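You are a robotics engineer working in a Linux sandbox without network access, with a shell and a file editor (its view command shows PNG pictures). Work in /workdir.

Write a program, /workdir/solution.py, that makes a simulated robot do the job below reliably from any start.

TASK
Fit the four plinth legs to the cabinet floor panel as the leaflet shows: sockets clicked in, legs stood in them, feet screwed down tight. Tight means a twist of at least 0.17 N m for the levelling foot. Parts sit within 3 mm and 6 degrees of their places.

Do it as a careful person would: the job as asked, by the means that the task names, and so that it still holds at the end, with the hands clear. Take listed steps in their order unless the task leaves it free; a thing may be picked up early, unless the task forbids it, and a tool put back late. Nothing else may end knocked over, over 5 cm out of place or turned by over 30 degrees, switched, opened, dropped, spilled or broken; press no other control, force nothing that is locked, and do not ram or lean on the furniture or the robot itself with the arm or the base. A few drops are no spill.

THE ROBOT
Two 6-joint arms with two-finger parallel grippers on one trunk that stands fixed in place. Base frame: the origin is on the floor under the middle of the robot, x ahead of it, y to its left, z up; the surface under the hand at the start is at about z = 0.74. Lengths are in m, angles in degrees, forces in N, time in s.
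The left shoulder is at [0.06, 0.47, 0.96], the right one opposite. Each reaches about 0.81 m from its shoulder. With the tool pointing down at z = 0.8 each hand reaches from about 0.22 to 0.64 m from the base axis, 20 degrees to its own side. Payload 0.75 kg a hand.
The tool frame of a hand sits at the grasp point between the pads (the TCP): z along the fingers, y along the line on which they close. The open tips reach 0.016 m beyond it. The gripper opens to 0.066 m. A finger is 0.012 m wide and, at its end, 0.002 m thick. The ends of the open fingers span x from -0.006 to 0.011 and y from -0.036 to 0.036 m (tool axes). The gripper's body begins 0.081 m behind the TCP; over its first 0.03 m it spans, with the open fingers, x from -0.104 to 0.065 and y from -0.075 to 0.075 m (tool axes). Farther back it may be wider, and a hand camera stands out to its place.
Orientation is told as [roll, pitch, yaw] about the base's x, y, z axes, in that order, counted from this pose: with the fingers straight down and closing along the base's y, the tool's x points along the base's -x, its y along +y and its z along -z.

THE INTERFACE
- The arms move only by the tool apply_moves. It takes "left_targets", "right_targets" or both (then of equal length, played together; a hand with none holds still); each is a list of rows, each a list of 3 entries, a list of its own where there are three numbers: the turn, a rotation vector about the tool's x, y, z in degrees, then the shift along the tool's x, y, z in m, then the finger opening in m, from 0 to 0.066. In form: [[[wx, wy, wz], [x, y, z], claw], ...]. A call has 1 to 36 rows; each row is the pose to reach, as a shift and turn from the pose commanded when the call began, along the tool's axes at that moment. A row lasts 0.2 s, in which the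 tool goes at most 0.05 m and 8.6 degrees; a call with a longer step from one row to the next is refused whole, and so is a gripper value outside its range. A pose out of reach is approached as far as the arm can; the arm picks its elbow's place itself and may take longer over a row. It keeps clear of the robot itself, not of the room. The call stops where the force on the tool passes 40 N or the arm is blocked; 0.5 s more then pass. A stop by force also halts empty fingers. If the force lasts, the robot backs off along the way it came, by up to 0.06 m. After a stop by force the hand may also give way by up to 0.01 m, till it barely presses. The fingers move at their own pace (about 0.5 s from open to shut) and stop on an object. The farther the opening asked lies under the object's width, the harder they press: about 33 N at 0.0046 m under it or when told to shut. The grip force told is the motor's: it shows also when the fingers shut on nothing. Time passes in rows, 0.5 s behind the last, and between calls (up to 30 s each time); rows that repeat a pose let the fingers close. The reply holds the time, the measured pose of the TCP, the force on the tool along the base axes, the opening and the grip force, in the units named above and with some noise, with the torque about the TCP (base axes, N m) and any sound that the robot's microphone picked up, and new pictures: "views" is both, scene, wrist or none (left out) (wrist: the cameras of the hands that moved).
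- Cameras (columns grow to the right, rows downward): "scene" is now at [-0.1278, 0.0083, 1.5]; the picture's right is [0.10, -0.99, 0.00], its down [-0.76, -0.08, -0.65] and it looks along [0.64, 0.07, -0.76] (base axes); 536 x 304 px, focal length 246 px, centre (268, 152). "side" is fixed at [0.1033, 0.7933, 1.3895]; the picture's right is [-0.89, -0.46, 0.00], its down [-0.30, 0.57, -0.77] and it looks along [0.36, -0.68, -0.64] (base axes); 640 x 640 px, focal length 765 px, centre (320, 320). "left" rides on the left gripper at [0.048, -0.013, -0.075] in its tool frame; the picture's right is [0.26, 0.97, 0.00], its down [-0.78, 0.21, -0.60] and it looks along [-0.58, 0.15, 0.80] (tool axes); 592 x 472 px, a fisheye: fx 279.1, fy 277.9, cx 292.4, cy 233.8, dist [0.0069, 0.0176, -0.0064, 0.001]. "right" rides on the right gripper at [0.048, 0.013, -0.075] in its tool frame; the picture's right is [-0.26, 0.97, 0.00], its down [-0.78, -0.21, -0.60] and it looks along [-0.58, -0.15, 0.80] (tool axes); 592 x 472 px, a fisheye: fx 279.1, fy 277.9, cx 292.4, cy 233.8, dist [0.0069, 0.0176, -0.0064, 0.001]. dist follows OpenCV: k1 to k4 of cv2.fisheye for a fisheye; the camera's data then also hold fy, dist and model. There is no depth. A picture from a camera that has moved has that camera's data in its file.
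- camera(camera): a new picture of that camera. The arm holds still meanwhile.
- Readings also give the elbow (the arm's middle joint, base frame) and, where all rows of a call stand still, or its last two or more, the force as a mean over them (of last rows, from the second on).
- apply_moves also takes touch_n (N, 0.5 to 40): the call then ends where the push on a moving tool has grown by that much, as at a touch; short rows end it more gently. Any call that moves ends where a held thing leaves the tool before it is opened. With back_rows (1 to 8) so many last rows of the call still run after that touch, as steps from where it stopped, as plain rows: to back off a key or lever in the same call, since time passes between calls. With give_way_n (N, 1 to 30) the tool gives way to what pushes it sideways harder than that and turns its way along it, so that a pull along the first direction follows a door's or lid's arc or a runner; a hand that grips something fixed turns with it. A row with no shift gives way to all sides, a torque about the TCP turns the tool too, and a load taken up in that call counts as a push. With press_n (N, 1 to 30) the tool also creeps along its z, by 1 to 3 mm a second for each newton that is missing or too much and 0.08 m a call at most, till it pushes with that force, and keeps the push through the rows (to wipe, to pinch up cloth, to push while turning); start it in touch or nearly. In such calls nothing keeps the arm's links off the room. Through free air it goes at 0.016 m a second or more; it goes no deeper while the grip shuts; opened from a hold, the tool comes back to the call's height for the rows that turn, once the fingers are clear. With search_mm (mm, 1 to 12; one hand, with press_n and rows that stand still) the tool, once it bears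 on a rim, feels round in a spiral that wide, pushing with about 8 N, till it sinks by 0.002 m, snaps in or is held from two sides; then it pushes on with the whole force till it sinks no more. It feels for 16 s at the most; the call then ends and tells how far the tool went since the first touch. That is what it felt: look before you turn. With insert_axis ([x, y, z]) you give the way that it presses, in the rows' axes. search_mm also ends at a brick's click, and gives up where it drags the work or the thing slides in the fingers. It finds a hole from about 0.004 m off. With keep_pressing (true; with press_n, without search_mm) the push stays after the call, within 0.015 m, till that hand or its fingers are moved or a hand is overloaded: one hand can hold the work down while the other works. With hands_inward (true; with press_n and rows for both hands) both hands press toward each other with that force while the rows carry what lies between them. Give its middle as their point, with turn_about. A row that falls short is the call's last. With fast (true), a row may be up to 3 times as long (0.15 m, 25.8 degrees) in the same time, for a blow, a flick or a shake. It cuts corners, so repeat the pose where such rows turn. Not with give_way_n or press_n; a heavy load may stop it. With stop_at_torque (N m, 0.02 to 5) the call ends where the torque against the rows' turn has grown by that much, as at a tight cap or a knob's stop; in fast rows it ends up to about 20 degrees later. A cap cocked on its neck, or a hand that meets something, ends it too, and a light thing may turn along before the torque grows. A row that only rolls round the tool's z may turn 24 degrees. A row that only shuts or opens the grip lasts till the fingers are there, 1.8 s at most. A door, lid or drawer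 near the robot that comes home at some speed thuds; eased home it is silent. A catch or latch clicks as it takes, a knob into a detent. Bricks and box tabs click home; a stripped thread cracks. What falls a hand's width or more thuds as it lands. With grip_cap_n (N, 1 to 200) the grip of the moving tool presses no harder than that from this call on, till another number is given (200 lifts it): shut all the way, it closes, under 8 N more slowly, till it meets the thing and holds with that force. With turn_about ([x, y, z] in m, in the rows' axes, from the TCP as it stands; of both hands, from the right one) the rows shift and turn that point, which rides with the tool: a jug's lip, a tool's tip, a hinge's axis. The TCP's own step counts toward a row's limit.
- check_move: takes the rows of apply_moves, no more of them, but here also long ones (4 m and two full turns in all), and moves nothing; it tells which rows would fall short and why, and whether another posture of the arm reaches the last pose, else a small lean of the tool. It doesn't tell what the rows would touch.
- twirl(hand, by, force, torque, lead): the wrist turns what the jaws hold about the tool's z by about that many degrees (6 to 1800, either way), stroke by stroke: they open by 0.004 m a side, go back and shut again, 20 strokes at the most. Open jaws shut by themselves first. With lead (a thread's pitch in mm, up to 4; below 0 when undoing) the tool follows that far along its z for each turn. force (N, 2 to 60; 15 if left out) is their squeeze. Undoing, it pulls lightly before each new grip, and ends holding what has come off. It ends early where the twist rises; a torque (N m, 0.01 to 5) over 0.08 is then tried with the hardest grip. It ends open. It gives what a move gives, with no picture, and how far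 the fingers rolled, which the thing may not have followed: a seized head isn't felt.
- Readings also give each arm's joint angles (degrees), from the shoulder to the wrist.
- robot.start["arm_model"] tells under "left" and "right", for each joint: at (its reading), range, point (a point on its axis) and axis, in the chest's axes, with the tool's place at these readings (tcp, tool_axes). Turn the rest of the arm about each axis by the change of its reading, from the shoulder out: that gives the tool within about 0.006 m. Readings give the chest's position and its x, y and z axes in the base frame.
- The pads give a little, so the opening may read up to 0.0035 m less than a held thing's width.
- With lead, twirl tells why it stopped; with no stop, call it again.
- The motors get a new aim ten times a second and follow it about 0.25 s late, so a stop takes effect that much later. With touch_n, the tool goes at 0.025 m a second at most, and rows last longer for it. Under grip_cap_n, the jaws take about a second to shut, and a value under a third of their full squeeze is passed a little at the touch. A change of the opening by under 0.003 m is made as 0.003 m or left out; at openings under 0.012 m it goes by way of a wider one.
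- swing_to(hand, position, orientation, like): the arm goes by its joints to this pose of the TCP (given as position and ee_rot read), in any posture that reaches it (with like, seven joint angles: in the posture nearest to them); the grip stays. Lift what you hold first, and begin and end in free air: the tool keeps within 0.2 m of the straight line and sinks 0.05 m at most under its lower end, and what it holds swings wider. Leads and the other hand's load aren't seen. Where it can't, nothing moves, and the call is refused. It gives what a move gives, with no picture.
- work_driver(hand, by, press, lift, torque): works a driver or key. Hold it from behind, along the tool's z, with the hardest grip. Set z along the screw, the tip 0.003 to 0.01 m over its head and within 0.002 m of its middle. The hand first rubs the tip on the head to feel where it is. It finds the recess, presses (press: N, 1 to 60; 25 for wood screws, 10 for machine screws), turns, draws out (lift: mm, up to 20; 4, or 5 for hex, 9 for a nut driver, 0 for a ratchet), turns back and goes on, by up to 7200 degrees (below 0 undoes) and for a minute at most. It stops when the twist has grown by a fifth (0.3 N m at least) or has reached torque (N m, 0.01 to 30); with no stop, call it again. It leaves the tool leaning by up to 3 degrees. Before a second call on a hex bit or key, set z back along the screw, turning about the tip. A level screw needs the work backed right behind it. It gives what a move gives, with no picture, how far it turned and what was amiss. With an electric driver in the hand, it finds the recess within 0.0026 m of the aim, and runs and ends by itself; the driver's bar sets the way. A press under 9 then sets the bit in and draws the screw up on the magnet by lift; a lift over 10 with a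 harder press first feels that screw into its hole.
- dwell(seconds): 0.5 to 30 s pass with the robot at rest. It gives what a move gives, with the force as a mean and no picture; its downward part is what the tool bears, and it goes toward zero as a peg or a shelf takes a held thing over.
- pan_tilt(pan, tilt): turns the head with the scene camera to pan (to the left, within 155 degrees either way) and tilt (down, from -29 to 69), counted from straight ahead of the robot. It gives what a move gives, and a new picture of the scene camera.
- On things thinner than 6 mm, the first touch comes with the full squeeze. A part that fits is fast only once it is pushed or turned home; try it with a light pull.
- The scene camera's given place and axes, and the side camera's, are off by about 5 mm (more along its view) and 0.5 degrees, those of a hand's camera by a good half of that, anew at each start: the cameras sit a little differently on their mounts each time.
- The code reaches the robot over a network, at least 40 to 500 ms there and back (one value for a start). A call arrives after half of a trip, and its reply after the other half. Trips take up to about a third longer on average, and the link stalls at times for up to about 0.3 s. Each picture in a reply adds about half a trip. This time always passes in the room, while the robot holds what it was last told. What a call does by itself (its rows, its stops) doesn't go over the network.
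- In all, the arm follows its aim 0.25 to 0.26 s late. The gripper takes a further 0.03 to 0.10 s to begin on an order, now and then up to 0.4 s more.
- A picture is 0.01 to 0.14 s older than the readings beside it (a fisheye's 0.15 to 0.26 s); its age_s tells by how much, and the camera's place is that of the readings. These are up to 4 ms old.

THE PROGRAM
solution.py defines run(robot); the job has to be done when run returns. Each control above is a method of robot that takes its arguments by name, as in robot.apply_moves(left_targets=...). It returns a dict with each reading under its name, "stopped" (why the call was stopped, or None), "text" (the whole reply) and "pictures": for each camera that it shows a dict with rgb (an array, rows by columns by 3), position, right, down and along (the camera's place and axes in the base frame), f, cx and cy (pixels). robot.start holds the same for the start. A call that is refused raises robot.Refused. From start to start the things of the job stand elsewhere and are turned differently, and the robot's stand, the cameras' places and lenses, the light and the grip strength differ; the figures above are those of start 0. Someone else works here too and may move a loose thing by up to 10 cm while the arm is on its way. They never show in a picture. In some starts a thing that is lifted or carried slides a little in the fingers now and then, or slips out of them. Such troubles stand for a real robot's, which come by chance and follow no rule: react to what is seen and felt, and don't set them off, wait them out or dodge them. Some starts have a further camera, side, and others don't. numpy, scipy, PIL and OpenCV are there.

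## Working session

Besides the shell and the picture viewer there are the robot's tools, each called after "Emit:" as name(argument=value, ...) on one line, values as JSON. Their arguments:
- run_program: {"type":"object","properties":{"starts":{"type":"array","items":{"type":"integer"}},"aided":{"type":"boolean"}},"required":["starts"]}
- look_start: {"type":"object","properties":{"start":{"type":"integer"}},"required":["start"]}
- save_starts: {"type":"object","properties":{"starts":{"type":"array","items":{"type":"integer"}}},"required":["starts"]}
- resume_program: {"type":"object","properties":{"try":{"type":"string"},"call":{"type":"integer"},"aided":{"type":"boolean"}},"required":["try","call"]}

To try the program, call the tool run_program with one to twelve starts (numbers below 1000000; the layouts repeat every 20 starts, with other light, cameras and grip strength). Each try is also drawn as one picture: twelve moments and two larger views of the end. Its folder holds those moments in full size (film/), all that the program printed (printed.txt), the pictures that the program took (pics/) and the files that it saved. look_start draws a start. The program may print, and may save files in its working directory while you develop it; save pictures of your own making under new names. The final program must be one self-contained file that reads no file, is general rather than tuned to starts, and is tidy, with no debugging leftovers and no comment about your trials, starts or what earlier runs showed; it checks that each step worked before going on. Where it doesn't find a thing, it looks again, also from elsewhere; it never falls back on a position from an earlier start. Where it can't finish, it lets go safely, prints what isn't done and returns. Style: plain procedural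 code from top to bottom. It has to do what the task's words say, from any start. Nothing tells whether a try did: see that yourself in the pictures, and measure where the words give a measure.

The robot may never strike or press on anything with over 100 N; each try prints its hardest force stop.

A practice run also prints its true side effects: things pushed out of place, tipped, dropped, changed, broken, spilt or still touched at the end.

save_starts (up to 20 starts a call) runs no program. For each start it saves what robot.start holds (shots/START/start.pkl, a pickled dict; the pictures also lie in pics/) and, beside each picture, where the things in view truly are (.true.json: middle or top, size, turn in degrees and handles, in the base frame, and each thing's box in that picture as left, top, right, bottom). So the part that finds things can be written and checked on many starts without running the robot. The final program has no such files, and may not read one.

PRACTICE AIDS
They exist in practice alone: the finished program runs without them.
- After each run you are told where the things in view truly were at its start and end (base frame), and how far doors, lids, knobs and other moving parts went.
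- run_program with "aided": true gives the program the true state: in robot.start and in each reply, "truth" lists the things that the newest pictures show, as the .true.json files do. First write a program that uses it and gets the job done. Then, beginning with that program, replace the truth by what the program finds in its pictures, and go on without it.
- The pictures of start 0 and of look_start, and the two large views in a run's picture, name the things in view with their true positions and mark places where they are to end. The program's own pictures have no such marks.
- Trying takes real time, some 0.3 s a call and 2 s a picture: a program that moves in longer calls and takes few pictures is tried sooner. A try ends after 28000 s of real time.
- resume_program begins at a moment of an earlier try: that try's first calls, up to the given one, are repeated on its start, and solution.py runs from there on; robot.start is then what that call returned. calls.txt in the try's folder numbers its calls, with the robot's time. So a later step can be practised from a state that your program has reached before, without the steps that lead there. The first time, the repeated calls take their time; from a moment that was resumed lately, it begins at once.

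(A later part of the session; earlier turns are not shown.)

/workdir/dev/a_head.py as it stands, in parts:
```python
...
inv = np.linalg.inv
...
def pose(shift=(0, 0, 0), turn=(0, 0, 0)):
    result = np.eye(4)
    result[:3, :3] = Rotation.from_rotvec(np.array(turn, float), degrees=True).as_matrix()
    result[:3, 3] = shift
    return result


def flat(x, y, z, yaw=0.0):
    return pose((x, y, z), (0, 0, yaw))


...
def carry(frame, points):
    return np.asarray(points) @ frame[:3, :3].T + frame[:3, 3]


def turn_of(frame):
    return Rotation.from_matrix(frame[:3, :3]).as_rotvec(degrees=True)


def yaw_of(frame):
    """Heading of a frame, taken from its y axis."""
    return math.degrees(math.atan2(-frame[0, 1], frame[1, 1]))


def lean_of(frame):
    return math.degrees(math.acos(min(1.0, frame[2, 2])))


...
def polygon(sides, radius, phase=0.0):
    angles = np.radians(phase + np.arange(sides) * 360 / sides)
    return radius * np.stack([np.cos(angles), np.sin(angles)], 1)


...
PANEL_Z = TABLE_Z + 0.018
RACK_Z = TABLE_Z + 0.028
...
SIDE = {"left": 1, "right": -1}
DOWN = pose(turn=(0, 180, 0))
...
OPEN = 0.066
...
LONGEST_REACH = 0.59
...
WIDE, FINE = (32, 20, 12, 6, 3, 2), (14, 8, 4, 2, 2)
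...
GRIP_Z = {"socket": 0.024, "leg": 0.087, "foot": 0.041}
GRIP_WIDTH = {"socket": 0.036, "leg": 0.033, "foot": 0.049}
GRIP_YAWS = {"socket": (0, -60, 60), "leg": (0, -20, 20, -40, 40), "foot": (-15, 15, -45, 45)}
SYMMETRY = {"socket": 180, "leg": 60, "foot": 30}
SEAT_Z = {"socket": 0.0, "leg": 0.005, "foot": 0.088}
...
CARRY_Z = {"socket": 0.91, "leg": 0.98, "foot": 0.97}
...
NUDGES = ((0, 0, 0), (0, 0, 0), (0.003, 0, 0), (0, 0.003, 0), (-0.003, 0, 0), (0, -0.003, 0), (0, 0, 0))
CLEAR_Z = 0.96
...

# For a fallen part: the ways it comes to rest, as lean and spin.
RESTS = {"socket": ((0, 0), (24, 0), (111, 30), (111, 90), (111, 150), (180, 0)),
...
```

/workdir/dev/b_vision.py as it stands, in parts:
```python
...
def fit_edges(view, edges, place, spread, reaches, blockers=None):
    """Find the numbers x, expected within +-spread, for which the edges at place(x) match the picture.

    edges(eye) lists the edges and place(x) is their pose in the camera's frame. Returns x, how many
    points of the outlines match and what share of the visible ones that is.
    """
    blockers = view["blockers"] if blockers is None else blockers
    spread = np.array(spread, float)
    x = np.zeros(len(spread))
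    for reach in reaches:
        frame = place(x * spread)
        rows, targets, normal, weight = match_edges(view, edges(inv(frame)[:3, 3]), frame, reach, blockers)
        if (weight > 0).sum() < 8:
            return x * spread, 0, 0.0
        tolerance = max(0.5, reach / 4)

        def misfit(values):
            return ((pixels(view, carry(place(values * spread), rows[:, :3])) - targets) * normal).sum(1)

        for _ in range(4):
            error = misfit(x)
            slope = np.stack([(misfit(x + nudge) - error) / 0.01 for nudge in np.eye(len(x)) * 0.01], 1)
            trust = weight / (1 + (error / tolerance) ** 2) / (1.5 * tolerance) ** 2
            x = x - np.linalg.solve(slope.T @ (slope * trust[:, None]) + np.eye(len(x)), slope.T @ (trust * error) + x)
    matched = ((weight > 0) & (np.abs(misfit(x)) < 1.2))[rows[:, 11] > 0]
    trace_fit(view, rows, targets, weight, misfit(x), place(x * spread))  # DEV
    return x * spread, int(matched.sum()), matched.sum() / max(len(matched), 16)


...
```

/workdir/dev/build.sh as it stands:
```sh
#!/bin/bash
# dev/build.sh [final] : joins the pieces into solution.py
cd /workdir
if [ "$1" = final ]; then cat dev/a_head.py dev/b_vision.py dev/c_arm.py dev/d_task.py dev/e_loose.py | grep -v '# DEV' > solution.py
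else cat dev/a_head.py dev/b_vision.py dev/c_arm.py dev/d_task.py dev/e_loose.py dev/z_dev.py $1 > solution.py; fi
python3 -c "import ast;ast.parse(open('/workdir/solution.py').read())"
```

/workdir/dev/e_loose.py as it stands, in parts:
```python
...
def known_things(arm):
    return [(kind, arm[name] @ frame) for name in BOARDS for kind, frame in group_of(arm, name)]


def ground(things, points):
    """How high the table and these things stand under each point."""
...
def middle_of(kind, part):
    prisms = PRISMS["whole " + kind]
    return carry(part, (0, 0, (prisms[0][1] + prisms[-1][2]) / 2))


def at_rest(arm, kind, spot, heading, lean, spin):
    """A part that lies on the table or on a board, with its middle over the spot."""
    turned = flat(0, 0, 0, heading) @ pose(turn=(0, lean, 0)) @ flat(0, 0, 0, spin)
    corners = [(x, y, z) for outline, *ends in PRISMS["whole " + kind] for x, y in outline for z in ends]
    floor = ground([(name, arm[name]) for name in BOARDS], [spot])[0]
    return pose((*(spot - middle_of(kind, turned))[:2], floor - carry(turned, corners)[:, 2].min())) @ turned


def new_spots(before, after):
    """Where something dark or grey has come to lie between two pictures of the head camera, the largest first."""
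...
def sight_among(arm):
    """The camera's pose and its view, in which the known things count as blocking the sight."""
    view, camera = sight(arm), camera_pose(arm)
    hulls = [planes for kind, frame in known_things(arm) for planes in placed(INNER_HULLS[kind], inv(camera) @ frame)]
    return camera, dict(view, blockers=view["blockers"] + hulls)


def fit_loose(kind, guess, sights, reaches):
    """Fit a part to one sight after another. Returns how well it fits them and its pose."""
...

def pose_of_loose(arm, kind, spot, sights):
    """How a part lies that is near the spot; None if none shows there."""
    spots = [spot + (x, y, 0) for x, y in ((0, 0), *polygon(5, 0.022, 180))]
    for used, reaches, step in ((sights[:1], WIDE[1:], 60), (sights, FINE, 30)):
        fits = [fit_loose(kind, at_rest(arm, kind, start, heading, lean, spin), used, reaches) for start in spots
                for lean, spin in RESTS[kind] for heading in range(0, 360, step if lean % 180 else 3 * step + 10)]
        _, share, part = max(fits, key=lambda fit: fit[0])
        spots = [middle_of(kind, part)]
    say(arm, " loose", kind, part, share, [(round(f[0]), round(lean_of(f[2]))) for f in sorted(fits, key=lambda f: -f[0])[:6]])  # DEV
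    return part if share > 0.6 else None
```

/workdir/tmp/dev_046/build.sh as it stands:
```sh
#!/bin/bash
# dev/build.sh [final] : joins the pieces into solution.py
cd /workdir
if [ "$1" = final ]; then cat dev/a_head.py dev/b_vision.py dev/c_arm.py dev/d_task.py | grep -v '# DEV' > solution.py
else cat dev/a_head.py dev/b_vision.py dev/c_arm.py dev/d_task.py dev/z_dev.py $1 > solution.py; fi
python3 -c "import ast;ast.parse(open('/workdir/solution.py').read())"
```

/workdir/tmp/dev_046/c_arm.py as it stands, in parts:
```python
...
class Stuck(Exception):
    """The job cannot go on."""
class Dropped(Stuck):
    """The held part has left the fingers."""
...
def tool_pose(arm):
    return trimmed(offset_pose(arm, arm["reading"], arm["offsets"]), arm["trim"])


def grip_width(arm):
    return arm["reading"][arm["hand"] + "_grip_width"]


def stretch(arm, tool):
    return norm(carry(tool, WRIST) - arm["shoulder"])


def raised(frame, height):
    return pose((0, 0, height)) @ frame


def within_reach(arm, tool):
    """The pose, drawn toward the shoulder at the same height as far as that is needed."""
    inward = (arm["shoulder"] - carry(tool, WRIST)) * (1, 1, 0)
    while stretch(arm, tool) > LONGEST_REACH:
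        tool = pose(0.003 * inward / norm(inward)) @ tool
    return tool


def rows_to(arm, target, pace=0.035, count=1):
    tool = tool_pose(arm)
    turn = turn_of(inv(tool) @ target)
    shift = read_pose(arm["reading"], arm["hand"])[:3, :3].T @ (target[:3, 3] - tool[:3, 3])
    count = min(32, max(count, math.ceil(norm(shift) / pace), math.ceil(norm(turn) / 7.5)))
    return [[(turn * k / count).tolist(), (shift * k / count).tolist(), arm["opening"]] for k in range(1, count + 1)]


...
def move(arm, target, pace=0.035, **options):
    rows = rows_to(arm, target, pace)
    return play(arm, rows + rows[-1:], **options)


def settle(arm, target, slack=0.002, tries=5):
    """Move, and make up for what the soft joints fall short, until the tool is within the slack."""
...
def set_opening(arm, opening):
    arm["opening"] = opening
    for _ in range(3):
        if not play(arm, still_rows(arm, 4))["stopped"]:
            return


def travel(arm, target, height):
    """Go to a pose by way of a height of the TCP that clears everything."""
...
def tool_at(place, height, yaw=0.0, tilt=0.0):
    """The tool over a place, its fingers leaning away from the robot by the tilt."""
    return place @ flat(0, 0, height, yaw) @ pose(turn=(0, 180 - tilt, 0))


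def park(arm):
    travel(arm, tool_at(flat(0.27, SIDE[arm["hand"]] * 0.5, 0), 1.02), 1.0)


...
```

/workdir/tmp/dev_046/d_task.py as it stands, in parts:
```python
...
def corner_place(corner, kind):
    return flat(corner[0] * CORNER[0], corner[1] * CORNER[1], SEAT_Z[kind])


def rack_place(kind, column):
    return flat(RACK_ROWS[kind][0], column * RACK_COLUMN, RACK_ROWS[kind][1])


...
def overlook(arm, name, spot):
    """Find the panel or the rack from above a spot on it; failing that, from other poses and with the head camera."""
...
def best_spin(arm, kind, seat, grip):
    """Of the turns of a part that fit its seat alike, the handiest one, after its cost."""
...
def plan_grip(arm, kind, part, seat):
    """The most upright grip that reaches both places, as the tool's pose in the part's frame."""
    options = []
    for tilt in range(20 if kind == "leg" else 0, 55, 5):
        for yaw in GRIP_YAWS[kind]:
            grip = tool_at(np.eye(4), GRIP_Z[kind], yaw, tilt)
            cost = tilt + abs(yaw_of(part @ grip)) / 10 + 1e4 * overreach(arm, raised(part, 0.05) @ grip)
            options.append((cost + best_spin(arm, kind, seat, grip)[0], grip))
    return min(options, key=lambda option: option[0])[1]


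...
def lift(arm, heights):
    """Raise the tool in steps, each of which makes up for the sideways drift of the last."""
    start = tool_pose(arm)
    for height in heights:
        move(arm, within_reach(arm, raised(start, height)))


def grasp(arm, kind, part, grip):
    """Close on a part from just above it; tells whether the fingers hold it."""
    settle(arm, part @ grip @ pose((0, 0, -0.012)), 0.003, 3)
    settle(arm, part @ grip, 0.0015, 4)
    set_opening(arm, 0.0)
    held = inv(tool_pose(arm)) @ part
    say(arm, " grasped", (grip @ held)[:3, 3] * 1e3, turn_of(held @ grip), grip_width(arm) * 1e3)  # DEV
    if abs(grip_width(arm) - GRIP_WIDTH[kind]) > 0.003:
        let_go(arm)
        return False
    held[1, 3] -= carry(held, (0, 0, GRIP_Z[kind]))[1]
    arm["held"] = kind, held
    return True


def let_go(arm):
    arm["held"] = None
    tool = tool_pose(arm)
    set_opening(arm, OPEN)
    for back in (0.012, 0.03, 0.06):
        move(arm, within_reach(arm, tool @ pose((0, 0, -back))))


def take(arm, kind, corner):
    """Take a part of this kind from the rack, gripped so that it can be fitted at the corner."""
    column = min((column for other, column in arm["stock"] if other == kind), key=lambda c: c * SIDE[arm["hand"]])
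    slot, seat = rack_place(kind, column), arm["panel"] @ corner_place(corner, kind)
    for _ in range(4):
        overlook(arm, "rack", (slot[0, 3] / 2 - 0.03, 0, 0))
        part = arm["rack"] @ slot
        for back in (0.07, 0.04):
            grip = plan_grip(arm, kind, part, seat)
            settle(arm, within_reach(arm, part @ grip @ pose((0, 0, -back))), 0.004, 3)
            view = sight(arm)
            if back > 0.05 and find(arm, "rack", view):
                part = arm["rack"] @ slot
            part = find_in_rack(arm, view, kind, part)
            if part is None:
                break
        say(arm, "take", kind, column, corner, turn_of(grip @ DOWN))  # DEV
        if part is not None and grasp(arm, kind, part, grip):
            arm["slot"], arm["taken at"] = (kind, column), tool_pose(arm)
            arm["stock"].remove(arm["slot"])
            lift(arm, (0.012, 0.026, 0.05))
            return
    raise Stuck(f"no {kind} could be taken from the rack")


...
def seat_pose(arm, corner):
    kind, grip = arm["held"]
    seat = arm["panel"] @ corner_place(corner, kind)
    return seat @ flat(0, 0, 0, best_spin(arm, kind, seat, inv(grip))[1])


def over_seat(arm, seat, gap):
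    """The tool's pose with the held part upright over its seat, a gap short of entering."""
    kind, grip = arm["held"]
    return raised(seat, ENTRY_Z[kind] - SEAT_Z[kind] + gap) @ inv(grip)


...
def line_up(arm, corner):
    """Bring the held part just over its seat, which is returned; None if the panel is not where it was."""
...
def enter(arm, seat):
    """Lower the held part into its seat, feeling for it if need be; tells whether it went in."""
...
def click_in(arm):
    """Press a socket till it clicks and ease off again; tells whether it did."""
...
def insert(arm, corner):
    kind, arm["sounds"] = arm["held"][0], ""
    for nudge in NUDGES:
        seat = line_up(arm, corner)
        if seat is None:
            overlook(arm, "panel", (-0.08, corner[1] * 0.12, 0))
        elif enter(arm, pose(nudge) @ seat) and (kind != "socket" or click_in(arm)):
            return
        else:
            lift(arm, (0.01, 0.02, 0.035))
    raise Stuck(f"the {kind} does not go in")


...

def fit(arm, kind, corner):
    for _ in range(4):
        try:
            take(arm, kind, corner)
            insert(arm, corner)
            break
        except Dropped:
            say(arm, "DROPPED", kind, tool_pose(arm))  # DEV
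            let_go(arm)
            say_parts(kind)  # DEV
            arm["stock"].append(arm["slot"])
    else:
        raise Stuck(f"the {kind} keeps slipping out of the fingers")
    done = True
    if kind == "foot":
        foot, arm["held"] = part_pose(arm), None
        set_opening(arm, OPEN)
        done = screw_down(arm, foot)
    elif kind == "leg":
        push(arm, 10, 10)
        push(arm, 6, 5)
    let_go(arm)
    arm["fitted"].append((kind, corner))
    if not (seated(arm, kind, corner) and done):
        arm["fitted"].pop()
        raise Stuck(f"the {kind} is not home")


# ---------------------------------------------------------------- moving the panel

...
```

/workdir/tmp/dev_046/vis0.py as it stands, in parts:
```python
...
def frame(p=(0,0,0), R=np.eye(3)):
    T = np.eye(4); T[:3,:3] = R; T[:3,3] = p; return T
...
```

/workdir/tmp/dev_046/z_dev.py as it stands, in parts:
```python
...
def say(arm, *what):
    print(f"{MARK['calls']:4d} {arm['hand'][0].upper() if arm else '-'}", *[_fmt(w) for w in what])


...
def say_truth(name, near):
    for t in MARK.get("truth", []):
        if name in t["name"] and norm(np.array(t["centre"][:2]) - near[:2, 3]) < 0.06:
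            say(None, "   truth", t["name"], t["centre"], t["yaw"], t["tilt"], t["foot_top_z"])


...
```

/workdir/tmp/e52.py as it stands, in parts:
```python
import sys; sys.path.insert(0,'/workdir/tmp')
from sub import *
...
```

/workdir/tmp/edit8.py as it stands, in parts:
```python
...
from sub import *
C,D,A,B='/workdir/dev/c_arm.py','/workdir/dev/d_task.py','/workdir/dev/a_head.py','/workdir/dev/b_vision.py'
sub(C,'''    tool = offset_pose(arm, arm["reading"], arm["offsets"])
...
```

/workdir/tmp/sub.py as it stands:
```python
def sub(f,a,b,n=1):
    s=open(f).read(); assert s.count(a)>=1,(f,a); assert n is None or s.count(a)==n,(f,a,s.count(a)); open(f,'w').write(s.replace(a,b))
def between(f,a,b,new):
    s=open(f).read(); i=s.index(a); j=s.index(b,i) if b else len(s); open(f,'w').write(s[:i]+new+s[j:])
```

```bash
cd /workdir && cat > tmp/e53.py <<'EOF'
import sys; sys.path.insert(0,'/workdir/tmp')
from sub import *
A,B,C,D,E='dev/a_head.py','dev/b_vision.py','dev/c_arm.py','dev/d_task.py','dev/e_loose.py'
sub(A,'math.acos(min(1.0, frame[2, 2]))','math.acos(np.clip(frame[2, 2], -1, 1))')
between(A,'# For a fallen part',None,'''# For a fallen part: the ways it comes to rest (lean and spin), the heights at which it can be gripped to turn it,
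# its width there and the leans at which it can be laid down again.
RESTS = {"socket": ((0, 0), (24, 0), (111, 30), (111, 90), (111, 150), (180, 0)),
         "leg": ((0, 0), (90, 0), (180, 0)),
         "foot": ((0, 0), (55, 15), (90, 15), (180, 0))}
HANDLE_Z = {"socket": (0.0025,), "leg": (0.085, 0.06, 0.04), "foot": (0.0294,)}
HANDLE_WIDTH = dict(GRIP_WIDTH, socket=0.055)
LAY_LEANS = {"socket": (24, 40, 55, 111, 125), "leg": (0, 90), "foot": (55, 0, 70, 90, 105)}
''')
sub(A,'''SYMMETRY = {''','''LEAST_TILT = {"socket": 0, "leg": 20, "foot": 0}
SYMMETRY = {''')
sub(D,'range(20 if kind == "leg" else 0, 55, 5)','range(LEAST_TILT[kind], 55, 5)')
between(D,'def grasp(','def let_go','''def grasp(arm, kind, part, grip, width):
    """Close on a part from just above it and lift it; tells whether the fingers hold it."""
    settle(arm, part @ grip @ pose((0, 0, -0.012)), 0.003, 3)
    settle(arm, part @ grip, 0.0015, 4)
    set_opening(arm, 0.0)
    held = inv(tool_pose(arm)) @ part
    say(arm, " grasped", (grip @ held)[:3, 3] * 1e3, turn_of(held @ grip), grip_width(arm) * 1e3)  # DEV
    if abs(grip_width(arm) - width) > 0.003:
        let_go(arm)
        return False
    held[1, 3] -= carry(held, grip[:3, 3])[1]
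    arm["held"], arm["taken at"] = (kind, held), tool_pose(arm)
    lift(arm, (0.012, 0.026, 0.05))
    return True


''')
between(D,'def take(','    for _ in range(4):\n        overlook(arm, "rack"','''def take(arm, kind, column, seat):
    """Take a part from the rack, gripped so that it can be fitted in the seat."""
    slot = rack_place(kind, column)
''')
between(D,'        say(arm, "take", kind, column','    raise Stuck(f"no {kind} could','''        say(arm, "take", kind, column, turn_of(grip @ DOWN))  # DEV
        if part is not None:
            arm["stock"].remove((kind, column))
            if grasp(arm, kind, part, grip, GRIP_WIDTH[kind]):
                return
            arm["stock"].append((kind, column))
''')
between(D,'def fit(arm, kind, corner):','    else:\n        raise Stuck(f"the {kind} keeps','''def fit(arm, kind, corner):
    column = min((column for other, column in arm["stock"] if other == kind), key=lambda c: c * SIDE[arm["hand"]])
    seat, before = arm["panel"] @ corner_place(corner, kind), head_picture(arm)
    for _ in range(6):
        try:
            if (kind, column) not in arm["stock"] and not pick_up(arm, kind, seat, before):
                arm["stock"].append((kind, column))
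            if not arm["held"]:
                take(arm, kind, column, seat)
            insert(arm, corner)
            break
        except Dropped:
            say(arm, "DROPPED", kind, tool_pose(arm))  # DEV
            arm["taken at"] = tool_pose(arm)
            let_go(arm)
''')
between(E,'def pose_of_loose',None,'''def pose_of_loose(arm, kind, spot, sights):
    """How a part lies that is near the spot; None if none shows there."""
    spots = [spot + (x - 0.012, y, 0) for x, y in ((0, 0), *polygon(6, 0.024))]
    for used, reaches, step in ((sights[:1], WIDE[1:], 60), (sights, FINE, 30)):
        fits = [fit_loose(kind, at_rest(arm, kind, start, heading, lean, spin), used, reaches) for start in spots
                for lean, spin in RESTS[kind] for heading in range(0, 360, step if lean % 180 else 3 * step + 10)]
        _, share, part = max(fits, key=lambda fit: fit[0])
        spots = [middle_of(kind, part)]
    say(arm, " loose", kind, part, share, [(round(f[0]), round(lean_of(f[2]))) for f in sorted(fits, key=lambda f: -f[0])[:6]])  # DEV
    say_truth(kind if kind != "leg" else "plinth", pose(spots[0]))  # DEV
    return part if share > 0.6 else None


def head_picture(arm):
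    return arm["robot"].pan_tilt(pan=0, tilt=50)["pictures"]["scene"]


def facing(arm, spot):
    """A level frame at the spot, its x pointing away from the shoulder."""
    x, y, _ = spot - arm["shoulder"]
    return flat(*spot, math.degrees(math.atan2(y, x)))


def find_loose(arm, kind, before):
    """Look for a fallen part where the head camera shows something new, and under where the hand last had it."""
    park(arm)
    for spot in new_spots(before, head_picture(arm))[:3] + [np.array((*arm["taken at"][:2, 3], RACK_Z))]:
        say(arm, "spot", spot * 1e3)  # DEV
        sights = []
        for yaw, tilt in ((50, 35), (-50, 35), (0, 0)):
            travel(arm, within_reach(arm, tool_at(facing(arm, spot), 0, yaw, tilt) @ pose((0, 0, -0.2))), CLEAR_Z)
            sights.insert(0, sight_among(arm))
        part = pose_of_loose(arm, kind, spot, sights)
        if part is not None:
            return part
    return None


# ---------------------------------------------------------------- taking up a fallen part

def hand_points(width):
    """Points on the hand, in tool axes, with the fingers both open round a thing of this width and shut on it."""
    fingers = [(x, side * (gap / 2 + y), 0.016 - 0.081 * back) for back in np.linspace(0, 1, 12) for side in (-1, 1)
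               for gap in (width, room_for(width)) for y in (0, 0.003 + 0.034 * back)
               for x in np.linspace(-0.002 - 0.028 * back, 0.01 + 0.025 * back, 3)]
    body = itertools.product(np.linspace(-0.104, 0.065, 9), np.linspace(-0.075, 0.075, 8), np.linspace(-0.081, -0.24, 7))
    return np.array([*fingers, *body])


def room_for(width):
    return min(OPEN, width + 0.014)


def can_reach(arm, tool, points):
    """Whether the hand can go to a pose, clear of the known things and of the leaflet behind the panel."""
    if tool[2, 2] > 0.05 or max(stretch(arm, raised(tool, height)) for height in (0, 0.05)) > LONGEST_REACH:
        return False
    points = carry(tool, points)
    behind, aside, _ = carry(inv(arm["home"]), points).T
    if (points[:, 2] < ground(known_things(arm), points) + 0.001).any() or ((behind > 0.19) & (np.abs(aside) < 0.25)).any():
        return False
    hover = within_reach(arm, tool @ pose((0, 0, -0.08)))
    rows = [rows_to(arm, target)[-1] for target in (within_reach(arm, raised(hover, 1.0 - hover[2, 3])), hover, tool)]
    return "fall short" not in arm["robot"].check_move(**{arm["hand"] + "_targets": rows})["text"]


def plan_regrip(arm, kind, part, seat):
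    """The best grip to be had on a loose part, the width that it holds and whether the part can be fitted so."""
    options = []
    for yaw, tilt in itertools.product(range(GRIP_YAWS[kind][0], 345, 30), range(0, 181, 10)):
        if LEAST_TILT[kind] <= tilt <= 50 and (kind != "socket" or yaw % 60 == 0):
            grip = tool_at(np.eye(4), GRIP_Z[kind], yaw, tilt)
            options.append((tilt + best_spin(arm, kind, seat, grip)[0], grip, GRIP_WIDTH[kind], True))
        for (rank, height), depth in itertools.product(enumerate(HANDLE_Z[kind]), (0.004, 0.008, 0.012)):
            grip = tool_at(np.eye(4), height, yaw, tilt) @ pose((-0.004, 0, -depth))
            cost = 300 + 3 * max(tilt, 90 * (kind == "leg")) + 100 * rank + 4000 * depth
            options.append((cost, grip, HANDLE_WIDTH[kind], False))
    options.sort(key=lambda option: option[0] + lean_of(part @ option[1] @ DOWN) + abs(yaw_of(part @ option[1])) / 10)
    hands = {width: hand_points(width) for width in (GRIP_WIDTH[kind], HANDLE_WIDTH[kind])}
    for _, grip, width, final in options:
        if can_reach(arm, part @ grip, hands[width]):
            return grip, width, final
    raise Stuck(f"a fallen {kind} lies where the hand cannot take it")


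def lay_down(arm):
    """Lay the held part on a free spot of the panel, as upright as the hand can, for a new grip from its other side."""
    kind, grip = arm["held"]
    spots = [carry(arm["panel"], (x, SIDE[arm["hand"]] * y, 0)) for x in (-0.07, -0.02, 0.03) for y in (0, 0.05, 0.1, 0.14)]
    points = hand_points(OPEN)
    for lean in LAY_LEANS[kind]:
        tools = [at_rest(arm, kind, spot, heading, lean, -yaw_of(inv(grip))) @ inv(grip)
                 for spot in spots for heading in range(-90, 91, 15)]
        tools.sort(key=lambda tool: stretch(arm, tool_at(flat(*tool[:3, 3], yaw_of(tool)), 0, 0, -40)))
        for tool in tools:
            corners = middle_of(kind, tool @ grip) + np.c_[polygon(12, 0.05), np.zeros(12)]
            if (ground(known_things(arm), corners) == PANEL_Z).all() and can_reach(arm, raised(tool, 0.002), points):
                say(arm, " lay", lean, tool, turn_of(tool @ DOWN))  # DEV
                travel(arm, within_reach(arm, raised(tool, 0.04)), 1.0)
                settle(arm, raised(tool, 0.012), 0.003, 3)
                settle(arm, raised(tool, 0.001), 0.002, 3)
                arm["taken at"] = tool
                let_go(arm)
                return
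    raise Stuck(f"a fallen {kind} cannot be turned upright")


def pick_up(arm, kind, seat, before):
    """Take up a fallen part, turning it over till it is gripped fit for the seat; tells whether one was found."""
    for _ in range(8):
        part = find_loose(arm, kind, before)
        if part is None:
            return False
        above = tool_pose(arm)
        grip, width, final = plan_regrip(arm, kind, part, seat)
        say(arm, " regrip", final, "in part", grip, "tool", part @ grip, turn_of(part @ grip @ DOWN))  # DEV
        travel(arm, within_reach(arm, part @ grip @ pose((0, 0, -0.08))), 1.0)
        for back in (0.08, 0.045):
            settle(arm, within_reach(arm, part @ grip @ pose((0, 0, -back))), 0.004, 3)
            _, share, part = fit_loose(kind, part, [sight_among(arm)], FINE)
            say(arm, "  refit", part, share)  # DEV
        if share < 0.5:
            continue
        set_opening(arm, room_for(width))
        if grasp(arm, kind, part, grip, width):
            travel(arm, within_reach(arm, raised(above, 1.0 - above[2, 3])), 1.0)
            if final:
                return True
            lay_down(arm)
    raise Stuck(f"a fallen {kind} could not be taken up")
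''')
EOF
python3 tmp/e53.py && python3 - <<'EOF'
s=open('/workdir/dev/d_task.py').read()
i=s.index('def fit(arm, kind, corner):'); j=s.index('# ---------------------------------------------------------------- moving the panel')
open('/workdir/dev/d_task.py','w').write(s[:i].rstrip('\n')+'\n')
open('/workdir/dev/f_job.py','w').write('\n\n# ---------------------------------------------------------------- one part from rack to seat\n\n'+s[i:])
EOF
sed -i 's#dev/e_loose.py#dev/e_loose.py dev/f_job.py#g' dev/build.sh && cat > dev/x_rec.py <<'EOF'


_insert, _fit, _dropped = insert, fit, set()


def insert(arm, corner):
    import random
    kind = arm["held"][0]
    rnd = random.Random(int(arm["robot"].start["left_position"][0] * 1e4) * 100 + len(arm["fitted"]) + SEED)
    if (kind, corner) not in _dropped and kind in KINDS and rnd.random() < CHANCE:
        _dropped.add((kind, corner))
        tool, u = tool_pose(arm), rnd.uniform(0.25, 1.1)
        top = raised(tool, CARRY_Z[kind] - tool[2, 3])
        move(arm, within_reach(arm, raised(tool, (CARRY_Z[kind] - tool[2, 3]) * min(1, u / 0.6))))
        if u > 0.6:
            goal = over_seat(arm, seat_pose(arm, corner), 0.035)
            move(arm, within_reach(arm, pose(np.r_[(goal - top)[:2, 3] * min(1, (u - 0.6) / 0.4), 0]) @ top))
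        arm["held"] = None
        set_opening(arm, OPEN)
        raise Dropped("practice")
    _insert(arm, corner)


SEED, CHANCE, KINDS = 0, 1.0, ("socket", "leg", "foot")
EOF
dev/build.sh dev/x_rec.py && echo ok
```

```text
ok
```

Emit:
run_program(starts=[0,3,9], aided=true)

```text
start 0: the program ran to its end; ended at 505 s after 306 calls; force stops 0; side effects: none; picture: runs/047_start0/film.png
truly, at the start (base frame, m): cabinet floor panel middle [0.529, 0.057, 0.749], turned -81.0 degrees; plinth leg middle [0.558, 0.435, 0.796], turned -107.0 degrees; plinth leg middle [0.542, -0.249, 0.796], turned -77.0 degrees; plinth leg middle [0.534, 0.357, 0.796], turned -107.0 degrees; plinth leg middle [0.56, -0.329, 0.796], turned -77.0 degrees; leg socket middle [0.396, 0.485, 0.776], turned -107.0 degrees; levelling foot middle [0.477, 0.46, 0.764], turned -107.0 degrees; leg socket middle [0.376, -0.287, 0.776], turned -77.0 degrees; levelling foot middle [0.459, -0.268, 0.764], turned -77.0 degrees; leg socket middle [0.371, 0.407, 0.776], turned -107.0 degrees; levelling foot middle [0.452, 0.382, 0.764], turned -107.0 degrees; leg socket middle [0.394, -0.367, 0.776], turned -77.0 degrees; levelling foot middle [0.477, -0.348, 0.764], turned -77.0 degrees; parts rack middle [0.465, 0.421, 0.754], turned -107.0 degrees; parts rack middle [0.468, -0.308, 0.754], turned -77.0 degrees
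truly, at the end (base frame, m): cabinet floor panel middle [0.529, 0.057, 0.749], turned -81.0 degrees; plinth leg middle [0.558, 0.435, 0.796], turned -107.0 degrees; plinth leg middle [0.542, -0.249, 0.796], turned -77.0 degrees; plinth leg middle [0.534, 0.357, 0.796], turned -107.0 degrees; plinth leg middle [0.56, -0.329, 0.796], turned -77.0 degrees; leg socket middle [0.396, 0.485, 0.776], turned -107.0 degrees; levelling foot middle [0.477, 0.46, 0.764], turned -107.0 degrees; leg socket middle [0.376, -0.287, 0.776], turned -77.0 degrees; levelling foot middle [0.459, -0.268, 0.764], turned -77.0 degrees; leg socket middle [0.418, 0.169, 0.777], turned -150.0 degrees; levelling foot middle [0.452, 0.382, 0.764], turned -107.0 degrees; leg socket middle [0.394, -0.367, 0.776], turned -77.0 degrees; levelling foot middle [0.477, -0.348, 0.764], turned -77.0 degrees; parts rack middle [0.465, 0.421, 0.754], turned -107.0 degrees; parts rack middle [0.468, -0.308, 0.754], turned -77.0 degrees
Stopped: the socket does not go in. Not done: near left socket, near right socket, far left socket, far right socket, far left leg, far right leg, near left leg, near right leg, far left foot, far right foot, near left foot, near right foot.

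start 3: the program ran to its end; ended at 463 s after 251 calls; force stops 0; side effects: none; picture: runs/047_start3/film.png
truly, at the start (base frame, m): cabinet floor panel middle [0.463, 0.045, 0.749], turned -94.0 degrees; plinth leg middle [0.553, 0.471, 0.796], turned -78.0 degrees; plinth leg middle [0.59, -0.283, 0.796], turned -83.0 degrees; plinth leg middle [0.569, 0.391, 0.796], turned -78.0 degrees; plinth leg middle [0.6, -0.364, 0.796], turned -83.0 degrees; leg socket middle [0.386, 0.436, 0.776], turned -78.0 degrees; levelling foot middle [0.469, 0.453, 0.764], turned -78.0 degrees; leg socket middle [0.421, -0.303, 0.776], turned -83.0 degrees; levelling foot middle [0.506, -0.293, 0.764], turned -83.0 degrees; leg socket middle [0.403, 0.355, 0.776], turned -78.0 degrees; levelling foot middle [0.486, 0.373, 0.764], turned -78.0 degrees; leg socket middle [0.431, -0.384, 0.776], turned -83.0 degrees; levelling foot middle [0.515, -0.374, 0.764], turned -83.0 degrees; parts rack middle [0.478, 0.413, 0.754], turned -78.0 degrees; parts rack middle [0.51, -0.333, 0.754], turned -83.0 degrees
truly, at the end (base frame, m): cabinet floor panel middle [0.463, 0.045, 0.749], turned -94.0 degrees; plinth leg middle [0.552, 0.471, 0.796], turned -78.0 degrees; plinth leg middle [0.59, -0.283, 0.796], turned -83.0 degrees; plinth leg middle [0.569, 0.391, 0.796], turned -78.0 degrees; plinth leg middle [0.6, -0.364, 0.796], turned -83.0 degrees; leg socket middle [0.386, 0.437, 0.776], turned -78.0 degrees; levelling foot middle [0.469, 0.454, 0.764], turned -78.0 degrees; leg socket middle [0.421, -0.303, 0.776], turned -83.0 degrees; levelling foot middle [0.506, -0.293, 0.764], turned -83.0 degrees; leg socket middle [0.41, 0.359, 0.776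], turned -76.0 degrees; levelling foot middle [0.486, 0.374, 0.764], turned -78.0 degrees; leg socket middle [0.431, -0.384, 0.776], turned -83.0 degrees; levelling foot middle [0.515, -0.374, 0.764], turned -83.0 degrees; parts rack middle [0.477, 0.414, 0.754], turned -78.0 degrees; parts rack middle [0.51, -0.333, 0.754], turned -83.0 degrees
Stopped: the socket does not go in. Not done: near left socket, near right socket, far left socket, far right socket, far left leg, far right leg, near left leg, near right leg, far left foot, far right foot, near left foot, near right foot.

start 9: the program ran to its end; ended at 656 s after 333 calls; force stops 0; side effects: none; picture: runs/047_start9/film.png
truly, at the start (base frame, m): cabinet floor panel middle [0.472, 0.041, 0.749], turned -89.0 degrees; plinth leg middle [0.609, 0.445, 0.796], turned -85.0 degrees; plinth leg middle [0.5, -0.29, 0.796], turned -94.0 degrees; plinth leg middle [0.617, 0.363, 0.796], turned -85.0 degrees; plinth leg middle [0.494, -0.372, 0.796], turned -94.0 degrees; leg socket middle [0.44, 0.43, 0.776], turned -85.0 degrees; levelling foot middle [0.525, 0.437, 0.764], turned -85.0 degrees; leg socket middle [0.33, -0.278, 0.776], turned -94.0 degrees; levelling foot middle [0.415, -0.284, 0.764], turned -94.0 degrees; leg socket middle [0.447, 0.348, 0.776], turned -85.0 degrees; levelling foot middle [0.532, 0.356, 0.764], turned -85.0 degrees; leg socket middle [0.325, -0.36, 0.776], turned -94.0 degrees; levelling foot middle [0.409, -0.366, 0.764], turned -94.0 degrees; parts rack middle [0.528, 0.397, 0.754], turned -85.0 degrees; parts rack middle [0.412, -0.325, 0.754], turned -94.0 degrees
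truly, at the end (base frame, m): cabinet floor panel middle [0.473, 0.041, 0.749], turned -89.0 degrees; plinth leg middle [0.609, 0.446, 0.796], turned -85.0 degrees; plinth leg middle [0.499, -0.29, 0.796], turned -94.0 degrees; plinth leg middle [0.616, 0.364, 0.796], turned -85.0 degrees; plinth leg middle [0.494, -0.372, 0.796], turned -94.0 degrees; leg socket middle [0.44, 0.431, 0.776], turned -85.0 degrees; levelling foot middle [0.525, 0.438, 0.764], turned -85.0 degrees; leg socket middle [0.333, -0.28, 0.776], turned -94.0 degrees; levelling foot middle [0.414, -0.285, 0.764], turned -94.0 degrees; leg socket middle [0.389, 0.195, 0.767], turned -89.0 degrees; levelling foot middle [0.531, 0.357, 0.764], turned -85.0 degrees; leg socket middle [0.325, -0.362, 0.776], turned -94.0 degrees; levelling foot middle [0.409, -0.367, 0.764], turned -94.0 degrees; parts rack middle [0.412, -0.326, 0.754], turned -94.0 degrees; parts rack middle [0.528, 0.398, 0.754], turned -85.0 degrees
Stopped: the socket does not go in. Not done: near right socket, far left socket, far right socket, far left leg, far right leg, near left leg, near right leg, far left foot, far right foot, near left foot, near right foot.
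```

```bash
cd /workdir; cat > dev/rec.sh <<'EOF'
#!/bin/bash
# dev/rec.sh RUN : the recovery lines of each trace
for d in /workdir/runs/$1_start${2:-*}; do echo "== $(basename $d)"; grep -h "DROPPED\|spot\|loose\|truth\|regrip\|refit\|grasped\| lay \|Stopped\|Done\|stopped in\|FAILED\| take \|Error" $d/trace.txt | grep -v "it sank" | cut -c1-${3:-170}; done
EOF
chmod +x dev/rec.sh; dev/rec.sh 047
```

```text
== 047_start0
  52 L take socket -1 [0.0 -0.0 0.0]
  56 L  grasped [1.1 -0.8 0.7] [-0.0 0.0 0.3] 36.00
  62 L DROPPED socket <400.7 261.7 913.6 yaw -16.7 lean 178.9>
  70 L spot [432.2 328.1]
  83 L  loose socket <407.8 294.9 766.8 yaw -25.9 lean 111.2> 0.98 [(212, 111), (211, 111), (174, 111), (171, 111), (152, 111), (112, 111)]
  83 -    truth leg socket [0.417, 0.307, 0.764] 66.00 112 [0.731, 0.798]
  84 L  regrip False in part <0.0 8.9 3.5 yaw -90.0 lean 70.0> tool <410.6 300.8 773.8 yaw 65.6 lean 178.6> [-0.2 1.4 65.6]
  89 L   refit <407.2 295.2 767.0 yaw -24.3 lean 110.8> 0.96
  92 L   refit <406.9 295.0 767.4 yaw -23.5 lean 110.8> 0.95
  96 L  grasped [0.1 1.2 -0.2] [-0.0 -0.0 0.0] 54.40
 103 L  lay 40 <419.9 175.6 787.0 yaw 30.0 lean 110.0> [18.3 -68.3 26.1]
 118 L spot [445.6 187.6]
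 131 L  loose socket <410.8 165.5 767.9 yaw 179.5 lean 0.7> 0.96 [(189, 1), (189, 1), (188, 1), (187, 1), (187, 1), (187, 1)]
 131 -    truth leg socket [0.417, 0.17, 0.777] -150.00 0 [0.758, 0.797]
 132 L  regrip True in part <0.0 0.0 24.0 yaw 180.0 lean 180.0> tool <411.1 165.7 791.9 yaw -0.5 lean 179.3> [-0.4 0.6 -0.5]
 138 L   refit <409.3 166.3 768.1 yaw 179.8 lean 0.4> 0.97
 141 L   refit <409.2 166.3 768.3 yaw 179.7 lean 0.3> 0.98
 145 L  grasped [-0.6 0.1 1.3] [-0.0 0.3 0.1] 35.80
Stopped: the socket does not go in. Not done: near left socket, near right socket, far left socket, far right socket, far left leg, far right leg, near left leg, near rig
== 047_start3
  49 L take socket -1 [0.0 -0.0 0.0]
  53 L  grasped [0.1 0.7 0.5] [-0.2 0.1 -0.1] 35.60
  58 L DROPPED socket <413.9 371.5 892.7 yaw 14.6 lean 179.3>
  66 L spot [413.9 371.5]
  79 L  loose socket <417.3 374.2 769.1 yaw 76.3 lean 0.7> 0.95 [(168, 1), (154, 1), (154, 1), (152, 1), (138, 1), (108, 2)]
  79 -    truth leg socket [0.403, 0.358, 0.776] -75.00 0 [0.757, 0.796]
  80 L  regrip True in part <0.0 0.0 24.0 yaw -0.0 lean 180.0> tool <417.5 374.4 793.1 yaw 76.3 lean 179.3> [-0.1 0.7 76.3]
  85 L   refit <414.0 372.0 767.0 yaw 76.6 lean 0.4> 0.86
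  87 L   refit <413.6 372.0 767.5 yaw 76.3 lean 0.4> 0.94
  92 L  grasped [-0.3 1.3 0.5] [-0.2 0.3 -0.4] 35.60
Stopped: the socket does not go in. Not done: near left socket, near right socket, far left socket, far right socket, far left leg, far right leg, near left leg, near rig
== 047_start9
  51 L take socket -1 [0.0 -0.0 0.0]
  54 L  grasped [0.3 0.4 0.0] [-0.0 -0.0 -0.4] 35.90
  59 L DROPPED socket <447.7 354.2 901.8 yaw 5.8 lean 179.8>
  67 L spot [447.7 354.2]
  80 L  loose socket <448.4 354.3 767.8 yaw 6.0 lean 0.3> 0.94 [(185, 0), (179, 0), (174, 0), (172, 0), (172, 0), (171, 0)]
  80 -    truth leg socket [0.447, 0.349, 0.776] -84.00 0 [0.757, 0.796]
  81 L  regrip True in part <0.0 0.0 24.0 yaw -0.0 lean 180.0> tool <448.5 354.4 791.8 yaw 6.0 lean 179.7> [-0.1 0.3 6.0]
  86 L   refit <447.3 353.6 767.5 yaw 6.0 lean 0.3> 0.94
  88 L   refit <447.5 353.5 yaw 5.9 lean 0.2> 0.98
  92 L  grasped [-0.4 -0.4 0.7] [-0.0 0.1 0.1] 35.90
 120 -    truth leg socket [0.389, 0.195, 0.767] -89.00 0 [0.747, 0.786]
 132 R take socket 1 [0.0 -0.0 0.0]
 136 R  grasped [0.2 1.0 1.5] [-0.2 -0.2 0.2] 35.90
 141 R DROPPED socket <323.2 -279.3 874.1 yaw -3.7 lean 179.6>
 149 R spot [323.2 -279.3]
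 162 R  loose socket <324.7 -278.4 766.4 yaw 116.3 lean 0.9> 0.95 [(150, 1), (148, 1), (136, 1), (136, 1), (110, 1), (100, 1)]
 162 -    truth leg socket [0.329, -0.28, 0.776] -94.00 0 [0.757, 0.796]
 163 R  regrip True in part <0.0 0.0 24.0 yaw 180.0 lean 180.0> tool <324.7 -278.1 790.4 yaw -63.7 lean 179.1> [-0.9 -0.4 -63.7]
 168 R   refit <323.8 -279.7 767.5 yaw 116.2 lean 0.4> 0.98
 170 R   refit <323.6 -279.6 yaw 116.2 lean 0.5> 0.95
 174 R  grasped [0.9 1.0 0.4] [0.1 0.1 -0.1] 35.90
Stopped: the socket does not go in. Not done: near right socket, far left socket, far right socket, far left leg, far right leg, near left leg, near right leg, far left f
 326 R    move 3 [2.4 -1.2 50.1] [15] -> [326.6 -282.3 803.7] [0.4 -0.2 -64.4] F [-0.8 -1.4 0.7] g 35.90 stopped in row 3 (right hand): the force on the tool changed by a
```

```bash
cd /workdir && cat > tmp/e54.py <<'EOF'
import sys; sys.path.insert(0,'/workdir/tmp')
from sub import *
A,B,C,D,E,F='dev/a_head.py','dev/b_vision.py','dev/c_arm.py','dev/d_task.py','dev/e_loose.py','dev/f_job.py'
between(D,'def insert(arm, corner):','    raise Stuck(f"the {kind} does not go in")','''def insert(arm, corner, fallen):
    """Put the held part in its seat. The pegs of a fallen socket may lie along any pair of its six sides."""
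    kind, arm["sounds"] = arm["held"][0], ""
    spins = (60, 60, 60) if fallen and kind == "socket" else (0,)
    for nudge, spin in itertools.product(NUDGES, spins):
        seat = line_up(arm, corner)
        if seat is None:
            overlook(arm, "panel", (-0.08, corner[1] * 0.12, 0))
        elif enter(arm, pose(nudge) @ seat) and (kind != "socket" or click_in(arm)):
            return
        else:
            lift(arm, (0.01, 0.02, 0.035))
            arm["held"] = kind, arm["held"][1] @ flat(0, 0, 0, spin)
''')
sub(F,'    for _ in range(6):\n        try:','    for falls in range(6):\n        try:')
sub(F,'insert(arm, corner)\n','insert(arm, corner, falls > 0)\n')
sub(F,'''            arm["taken at"] = tool_pose(arm)
''','')
sub(E,''' + [np.array((*arm["taken at"][:2, 3], RACK_Z))]:''',':')
sub(E,'shows something new, and under where the hand last had it.','shows something new, from three sides.')
sub(E,'''                arm["taken at"] = tool
''','')
sub(E,'options.append((tilt + best_spin','options.append((2 * tilt + best_spin')
sub('dev/x_rec.py','def insert(arm, corner):','def insert(arm, corner, fallen):')
sub('dev/x_rec.py','    _insert(arm, corner)','    _insert(arm, corner, fallen)')
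sub('dev/x_rec.py','rnd.uniform(0.25, 1.1)','rnd.uniform(0.45, 1.1)')
EOF
python3 tmp/e54.py && dev/build.sh dev/x_rec.py
```

```text
(no output)
```

Emit:
run_program(starts=[0,3,9], aided=true)

```text
start 0: the program ran to its end; ended at 244 s after 159 calls; force stops 0; side effects: none; picture: runs/048_start0/film.png
truly, at the start (base frame, m): cabinet floor panel middle [0.529, 0.057, 0.749], turned -81.0 degrees; plinth leg middle [0.558, 0.435, 0.796], turned -107.0 degrees; plinth leg middle [0.542, -0.249, 0.796], turned -77.0 degrees; plinth leg middle [0.534, 0.357, 0.796], turned -107.0 degrees; plinth leg middle [0.56, -0.329, 0.796], turned -77.0 degrees; leg socket middle [0.396, 0.485, 0.776], turned -107.0 degrees; levelling foot middle [0.477, 0.46, 0.764], turned -107.0 degrees; leg socket middle [0.376, -0.287, 0.776], turned -77.0 degrees; levelling foot middle [0.459, -0.268, 0.764], turned -77.0 degrees; leg socket middle [0.371, 0.407, 0.776], turned -107.0 degrees; levelling foot middle [0.452, 0.382, 0.764], turned -107.0 degrees; leg socket middle [0.394, -0.367, 0.776], turned -77.0 degrees; levelling foot middle [0.477, -0.348, 0.764], turned -77.0 degrees; parts rack middle [0.465, 0.421, 0.754], turned -107.0 degrees; parts rack middle [0.468, -0.308, 0.754], turned -77.0 degrees
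truly, at the end (base frame, m): cabinet floor panel middle [0.529, 0.057, 0.749], turned -81.0 degrees; plinth leg middle [0.558, 0.435, 0.796], turned -107.0 degrees; plinth leg middle [0.542, -0.249, 0.796], turned -77.0 degrees; plinth leg middle [0.534, 0.357, 0.796], turned -107.0 degrees; plinth leg middle [0.56, -0.329, 0.796], turned -77.0 degrees; leg socket middle [0.396, 0.485, 0.776], turned -107.0 degrees; levelling foot middle [0.477, 0.46, 0.764], turned -107.0 degrees; leg socket middle [0.376, -0.287, 0.776], turned -77.0 degrees; levelling foot middle [0.459, -0.268, 0.764], turned -77.0 degrees; leg socket middle [0.435, 0.185, 0.782], turned -91.0 degrees; levelling foot middle [0.452, 0.382, 0.764], turned -107.0 degrees; leg socket middle [0.394, -0.367, 0.776], turned -77.0 degrees; levelling foot middle [0.477, -0.348, 0.764], turned -77.0 degrees; parts rack middle [0.465, 0.421, 0.754], turned -107.0 degrees; parts rack middle [0.468, -0.308, 0.754], turned -77.0 degrees
Stopped: no socket could be taken from the rack. Not done: near left socket, near right socket, far left socket, far right socket, far left leg, far right leg, near left leg, near right leg, far left foot, far right foot, near left foot, near right foot.

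start 3: the program ran to its end; ended at 865 s after 543 calls; force stops 0; side effects: none; picture: runs/048_start3/film.png
truly, at the start (base frame, m): cabinet floor panel middle [0.463, 0.045, 0.749], turned -94.0 degrees; plinth leg middle [0.553, 0.471, 0.796], turned -78.0 degrees; plinth leg middle [0.59, -0.283, 0.796], turned -83.0 degrees; plinth leg middle [0.569, 0.391, 0.796], turned -78.0 degrees; plinth leg middle [0.6, -0.364, 0.796], turned -83.0 degrees; leg socket middle [0.386, 0.436, 0.776], turned -78.0 degrees; levelling foot middle [0.469, 0.453, 0.764], turned -78.0 degrees; leg socket middle [0.421, -0.303, 0.776], turned -83.0 degrees; levelling foot middle [0.506, -0.293, 0.764], turned -83.0 degrees; leg socket middle [0.403, 0.355, 0.776], turned -78.0 degrees; levelling foot middle [0.486, 0.373, 0.764], turned -78.0 degrees; leg socket middle [0.431, -0.384, 0.776], turned -83.0 degrees; levelling foot middle [0.515, -0.374, 0.764], turned -83.0 degrees; parts rack middle [0.478, 0.413, 0.754], turned -78.0 degrees; parts rack middle [0.51, -0.333, 0.754], turned -83.0 degrees
truly, at the end (base frame, m): cabinet floor panel middle [0.417, 0.06, 0.749], turned -105.0 degrees; plinth leg middle [0.551, 0.472, 0.796], turned -79.0 degrees; plinth leg middle [0.589, -0.283, 0.796], turned -83.0 degrees; plinth leg middle [0.626, 0.23, 0.757], turned 51.0 degrees; plinth leg middle [0.599, -0.364, 0.796], turned -83.0 degrees; leg socket middle [0.535, 0.189, 0.767], turned -104.0 degrees; levelling foot middle [0.468, 0.456, 0.764], turned -79.0 degrees; leg socket middle [0.298, -0.07, 0.767], turned -104.0 degrees; levelling foot middle [0.505, -0.293, 0.764], turned -83.0 degrees; leg socket middle [0.376, 0.23,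 0.767], turned -105.0 degrees; levelling foot middle [0.484, 0.375, 0.764], turned -79.0 degrees; leg socket middle [0.457, -0.111, 0.767], turned -105.0 degrees; levelling foot middle [0.515, -0.375, 0.764], turned -83.0 degrees; parts rack middle [0.476, 0.416, 0.754], turned -79.0 degrees; parts rack middle [0.51, -0.334, 0.754], turned -83.0 degrees
Stopped: no leg could be taken from the rack. Not done: far left leg, far right leg, near left leg, near right leg, far left foot, far right foot, near left foot, near right foot.

start 9: the program ran to its end; ended at 160 s after 94 calls; force stops 0; side effects: none; picture: runs/048_start9/film.png
truly, at the start (base frame, m): cabinet floor panel middle [0.472, 0.041, 0.749], turned -89.0 degrees; plinth leg middle [0.609, 0.445, 0.796], turned -85.0 degrees; plinth leg middle [0.5, -0.29, 0.796], turned -94.0 degrees; plinth leg middle [0.617, 0.363, 0.796], turned -85.0 degrees; plinth leg middle [0.494, -0.372, 0.796], turned -94.0 degrees; leg socket middle [0.44, 0.43, 0.776], turned -85.0 degrees; levelling foot middle [0.525, 0.437, 0.764], turned -85.0 degrees; leg socket middle [0.33, -0.278, 0.776], turned -94.0 degrees; levelling foot middle [0.415, -0.284, 0.764], turned -94.0 degrees; leg socket middle [0.447, 0.348, 0.776], turned -85.0 degrees; levelling foot middle [0.532, 0.356, 0.764], turned -85.0 degrees; leg socket middle [0.325, -0.36, 0.776], turned -94.0 degrees; levelling foot middle [0.409, -0.366, 0.764], turned -94.0 degrees; parts rack middle [0.528, 0.397, 0.754], turned -85.0 degrees; parts rack middle [0.412, -0.325, 0.754], turned -94.0 degrees
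truly, at the end (base frame, m): cabinet floor panel middle [0.472, 0.041, 0.749], turned -89.0 degrees; plinth leg middle [0.609, 0.445, 0.796], turned -85.0 degrees; plinth leg middle [0.5, -0.29, 0.796], turned -94.0 degrees; plinth leg middle [0.616, 0.364, 0.796], turned -85.0 degrees; plinth leg middle [0.494, -0.372, 0.796], turned -94.0 degrees; leg socket middle [0.44, 0.431, 0.776], turned -85.0 degrees; levelling foot middle [0.525, 0.438, 0.764], turned -85.0 degrees; leg socket middle [0.33, -0.278, 0.776], turned -94.0 degrees; levelling foot middle [0.415, -0.284, 0.764], turned -94.0 degrees; leg socket middle [0.448, 0.35, 0.777], turned -57.0 degrees; levelling foot middle [0.532, 0.356, 0.764], turned -85.0 degrees; leg socket middle [0.325, -0.36, 0.776], turned -94.0 degrees; levelling foot middle [0.409, -0.366, 0.764], turned -94.0 degrees; parts rack middle [0.412, -0.325, 0.754], turned -94.0 degrees; parts rack middle [0.528, 0.397, 0.754], turned -85.0 degrees
Stopped: no socket could be taken from the rack. Not done: near left socket, near right socket, far left socket, far right socket, far left leg, far right leg, near left leg, near right leg, far left foot, far right foot, near left foot, near right foot.
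```

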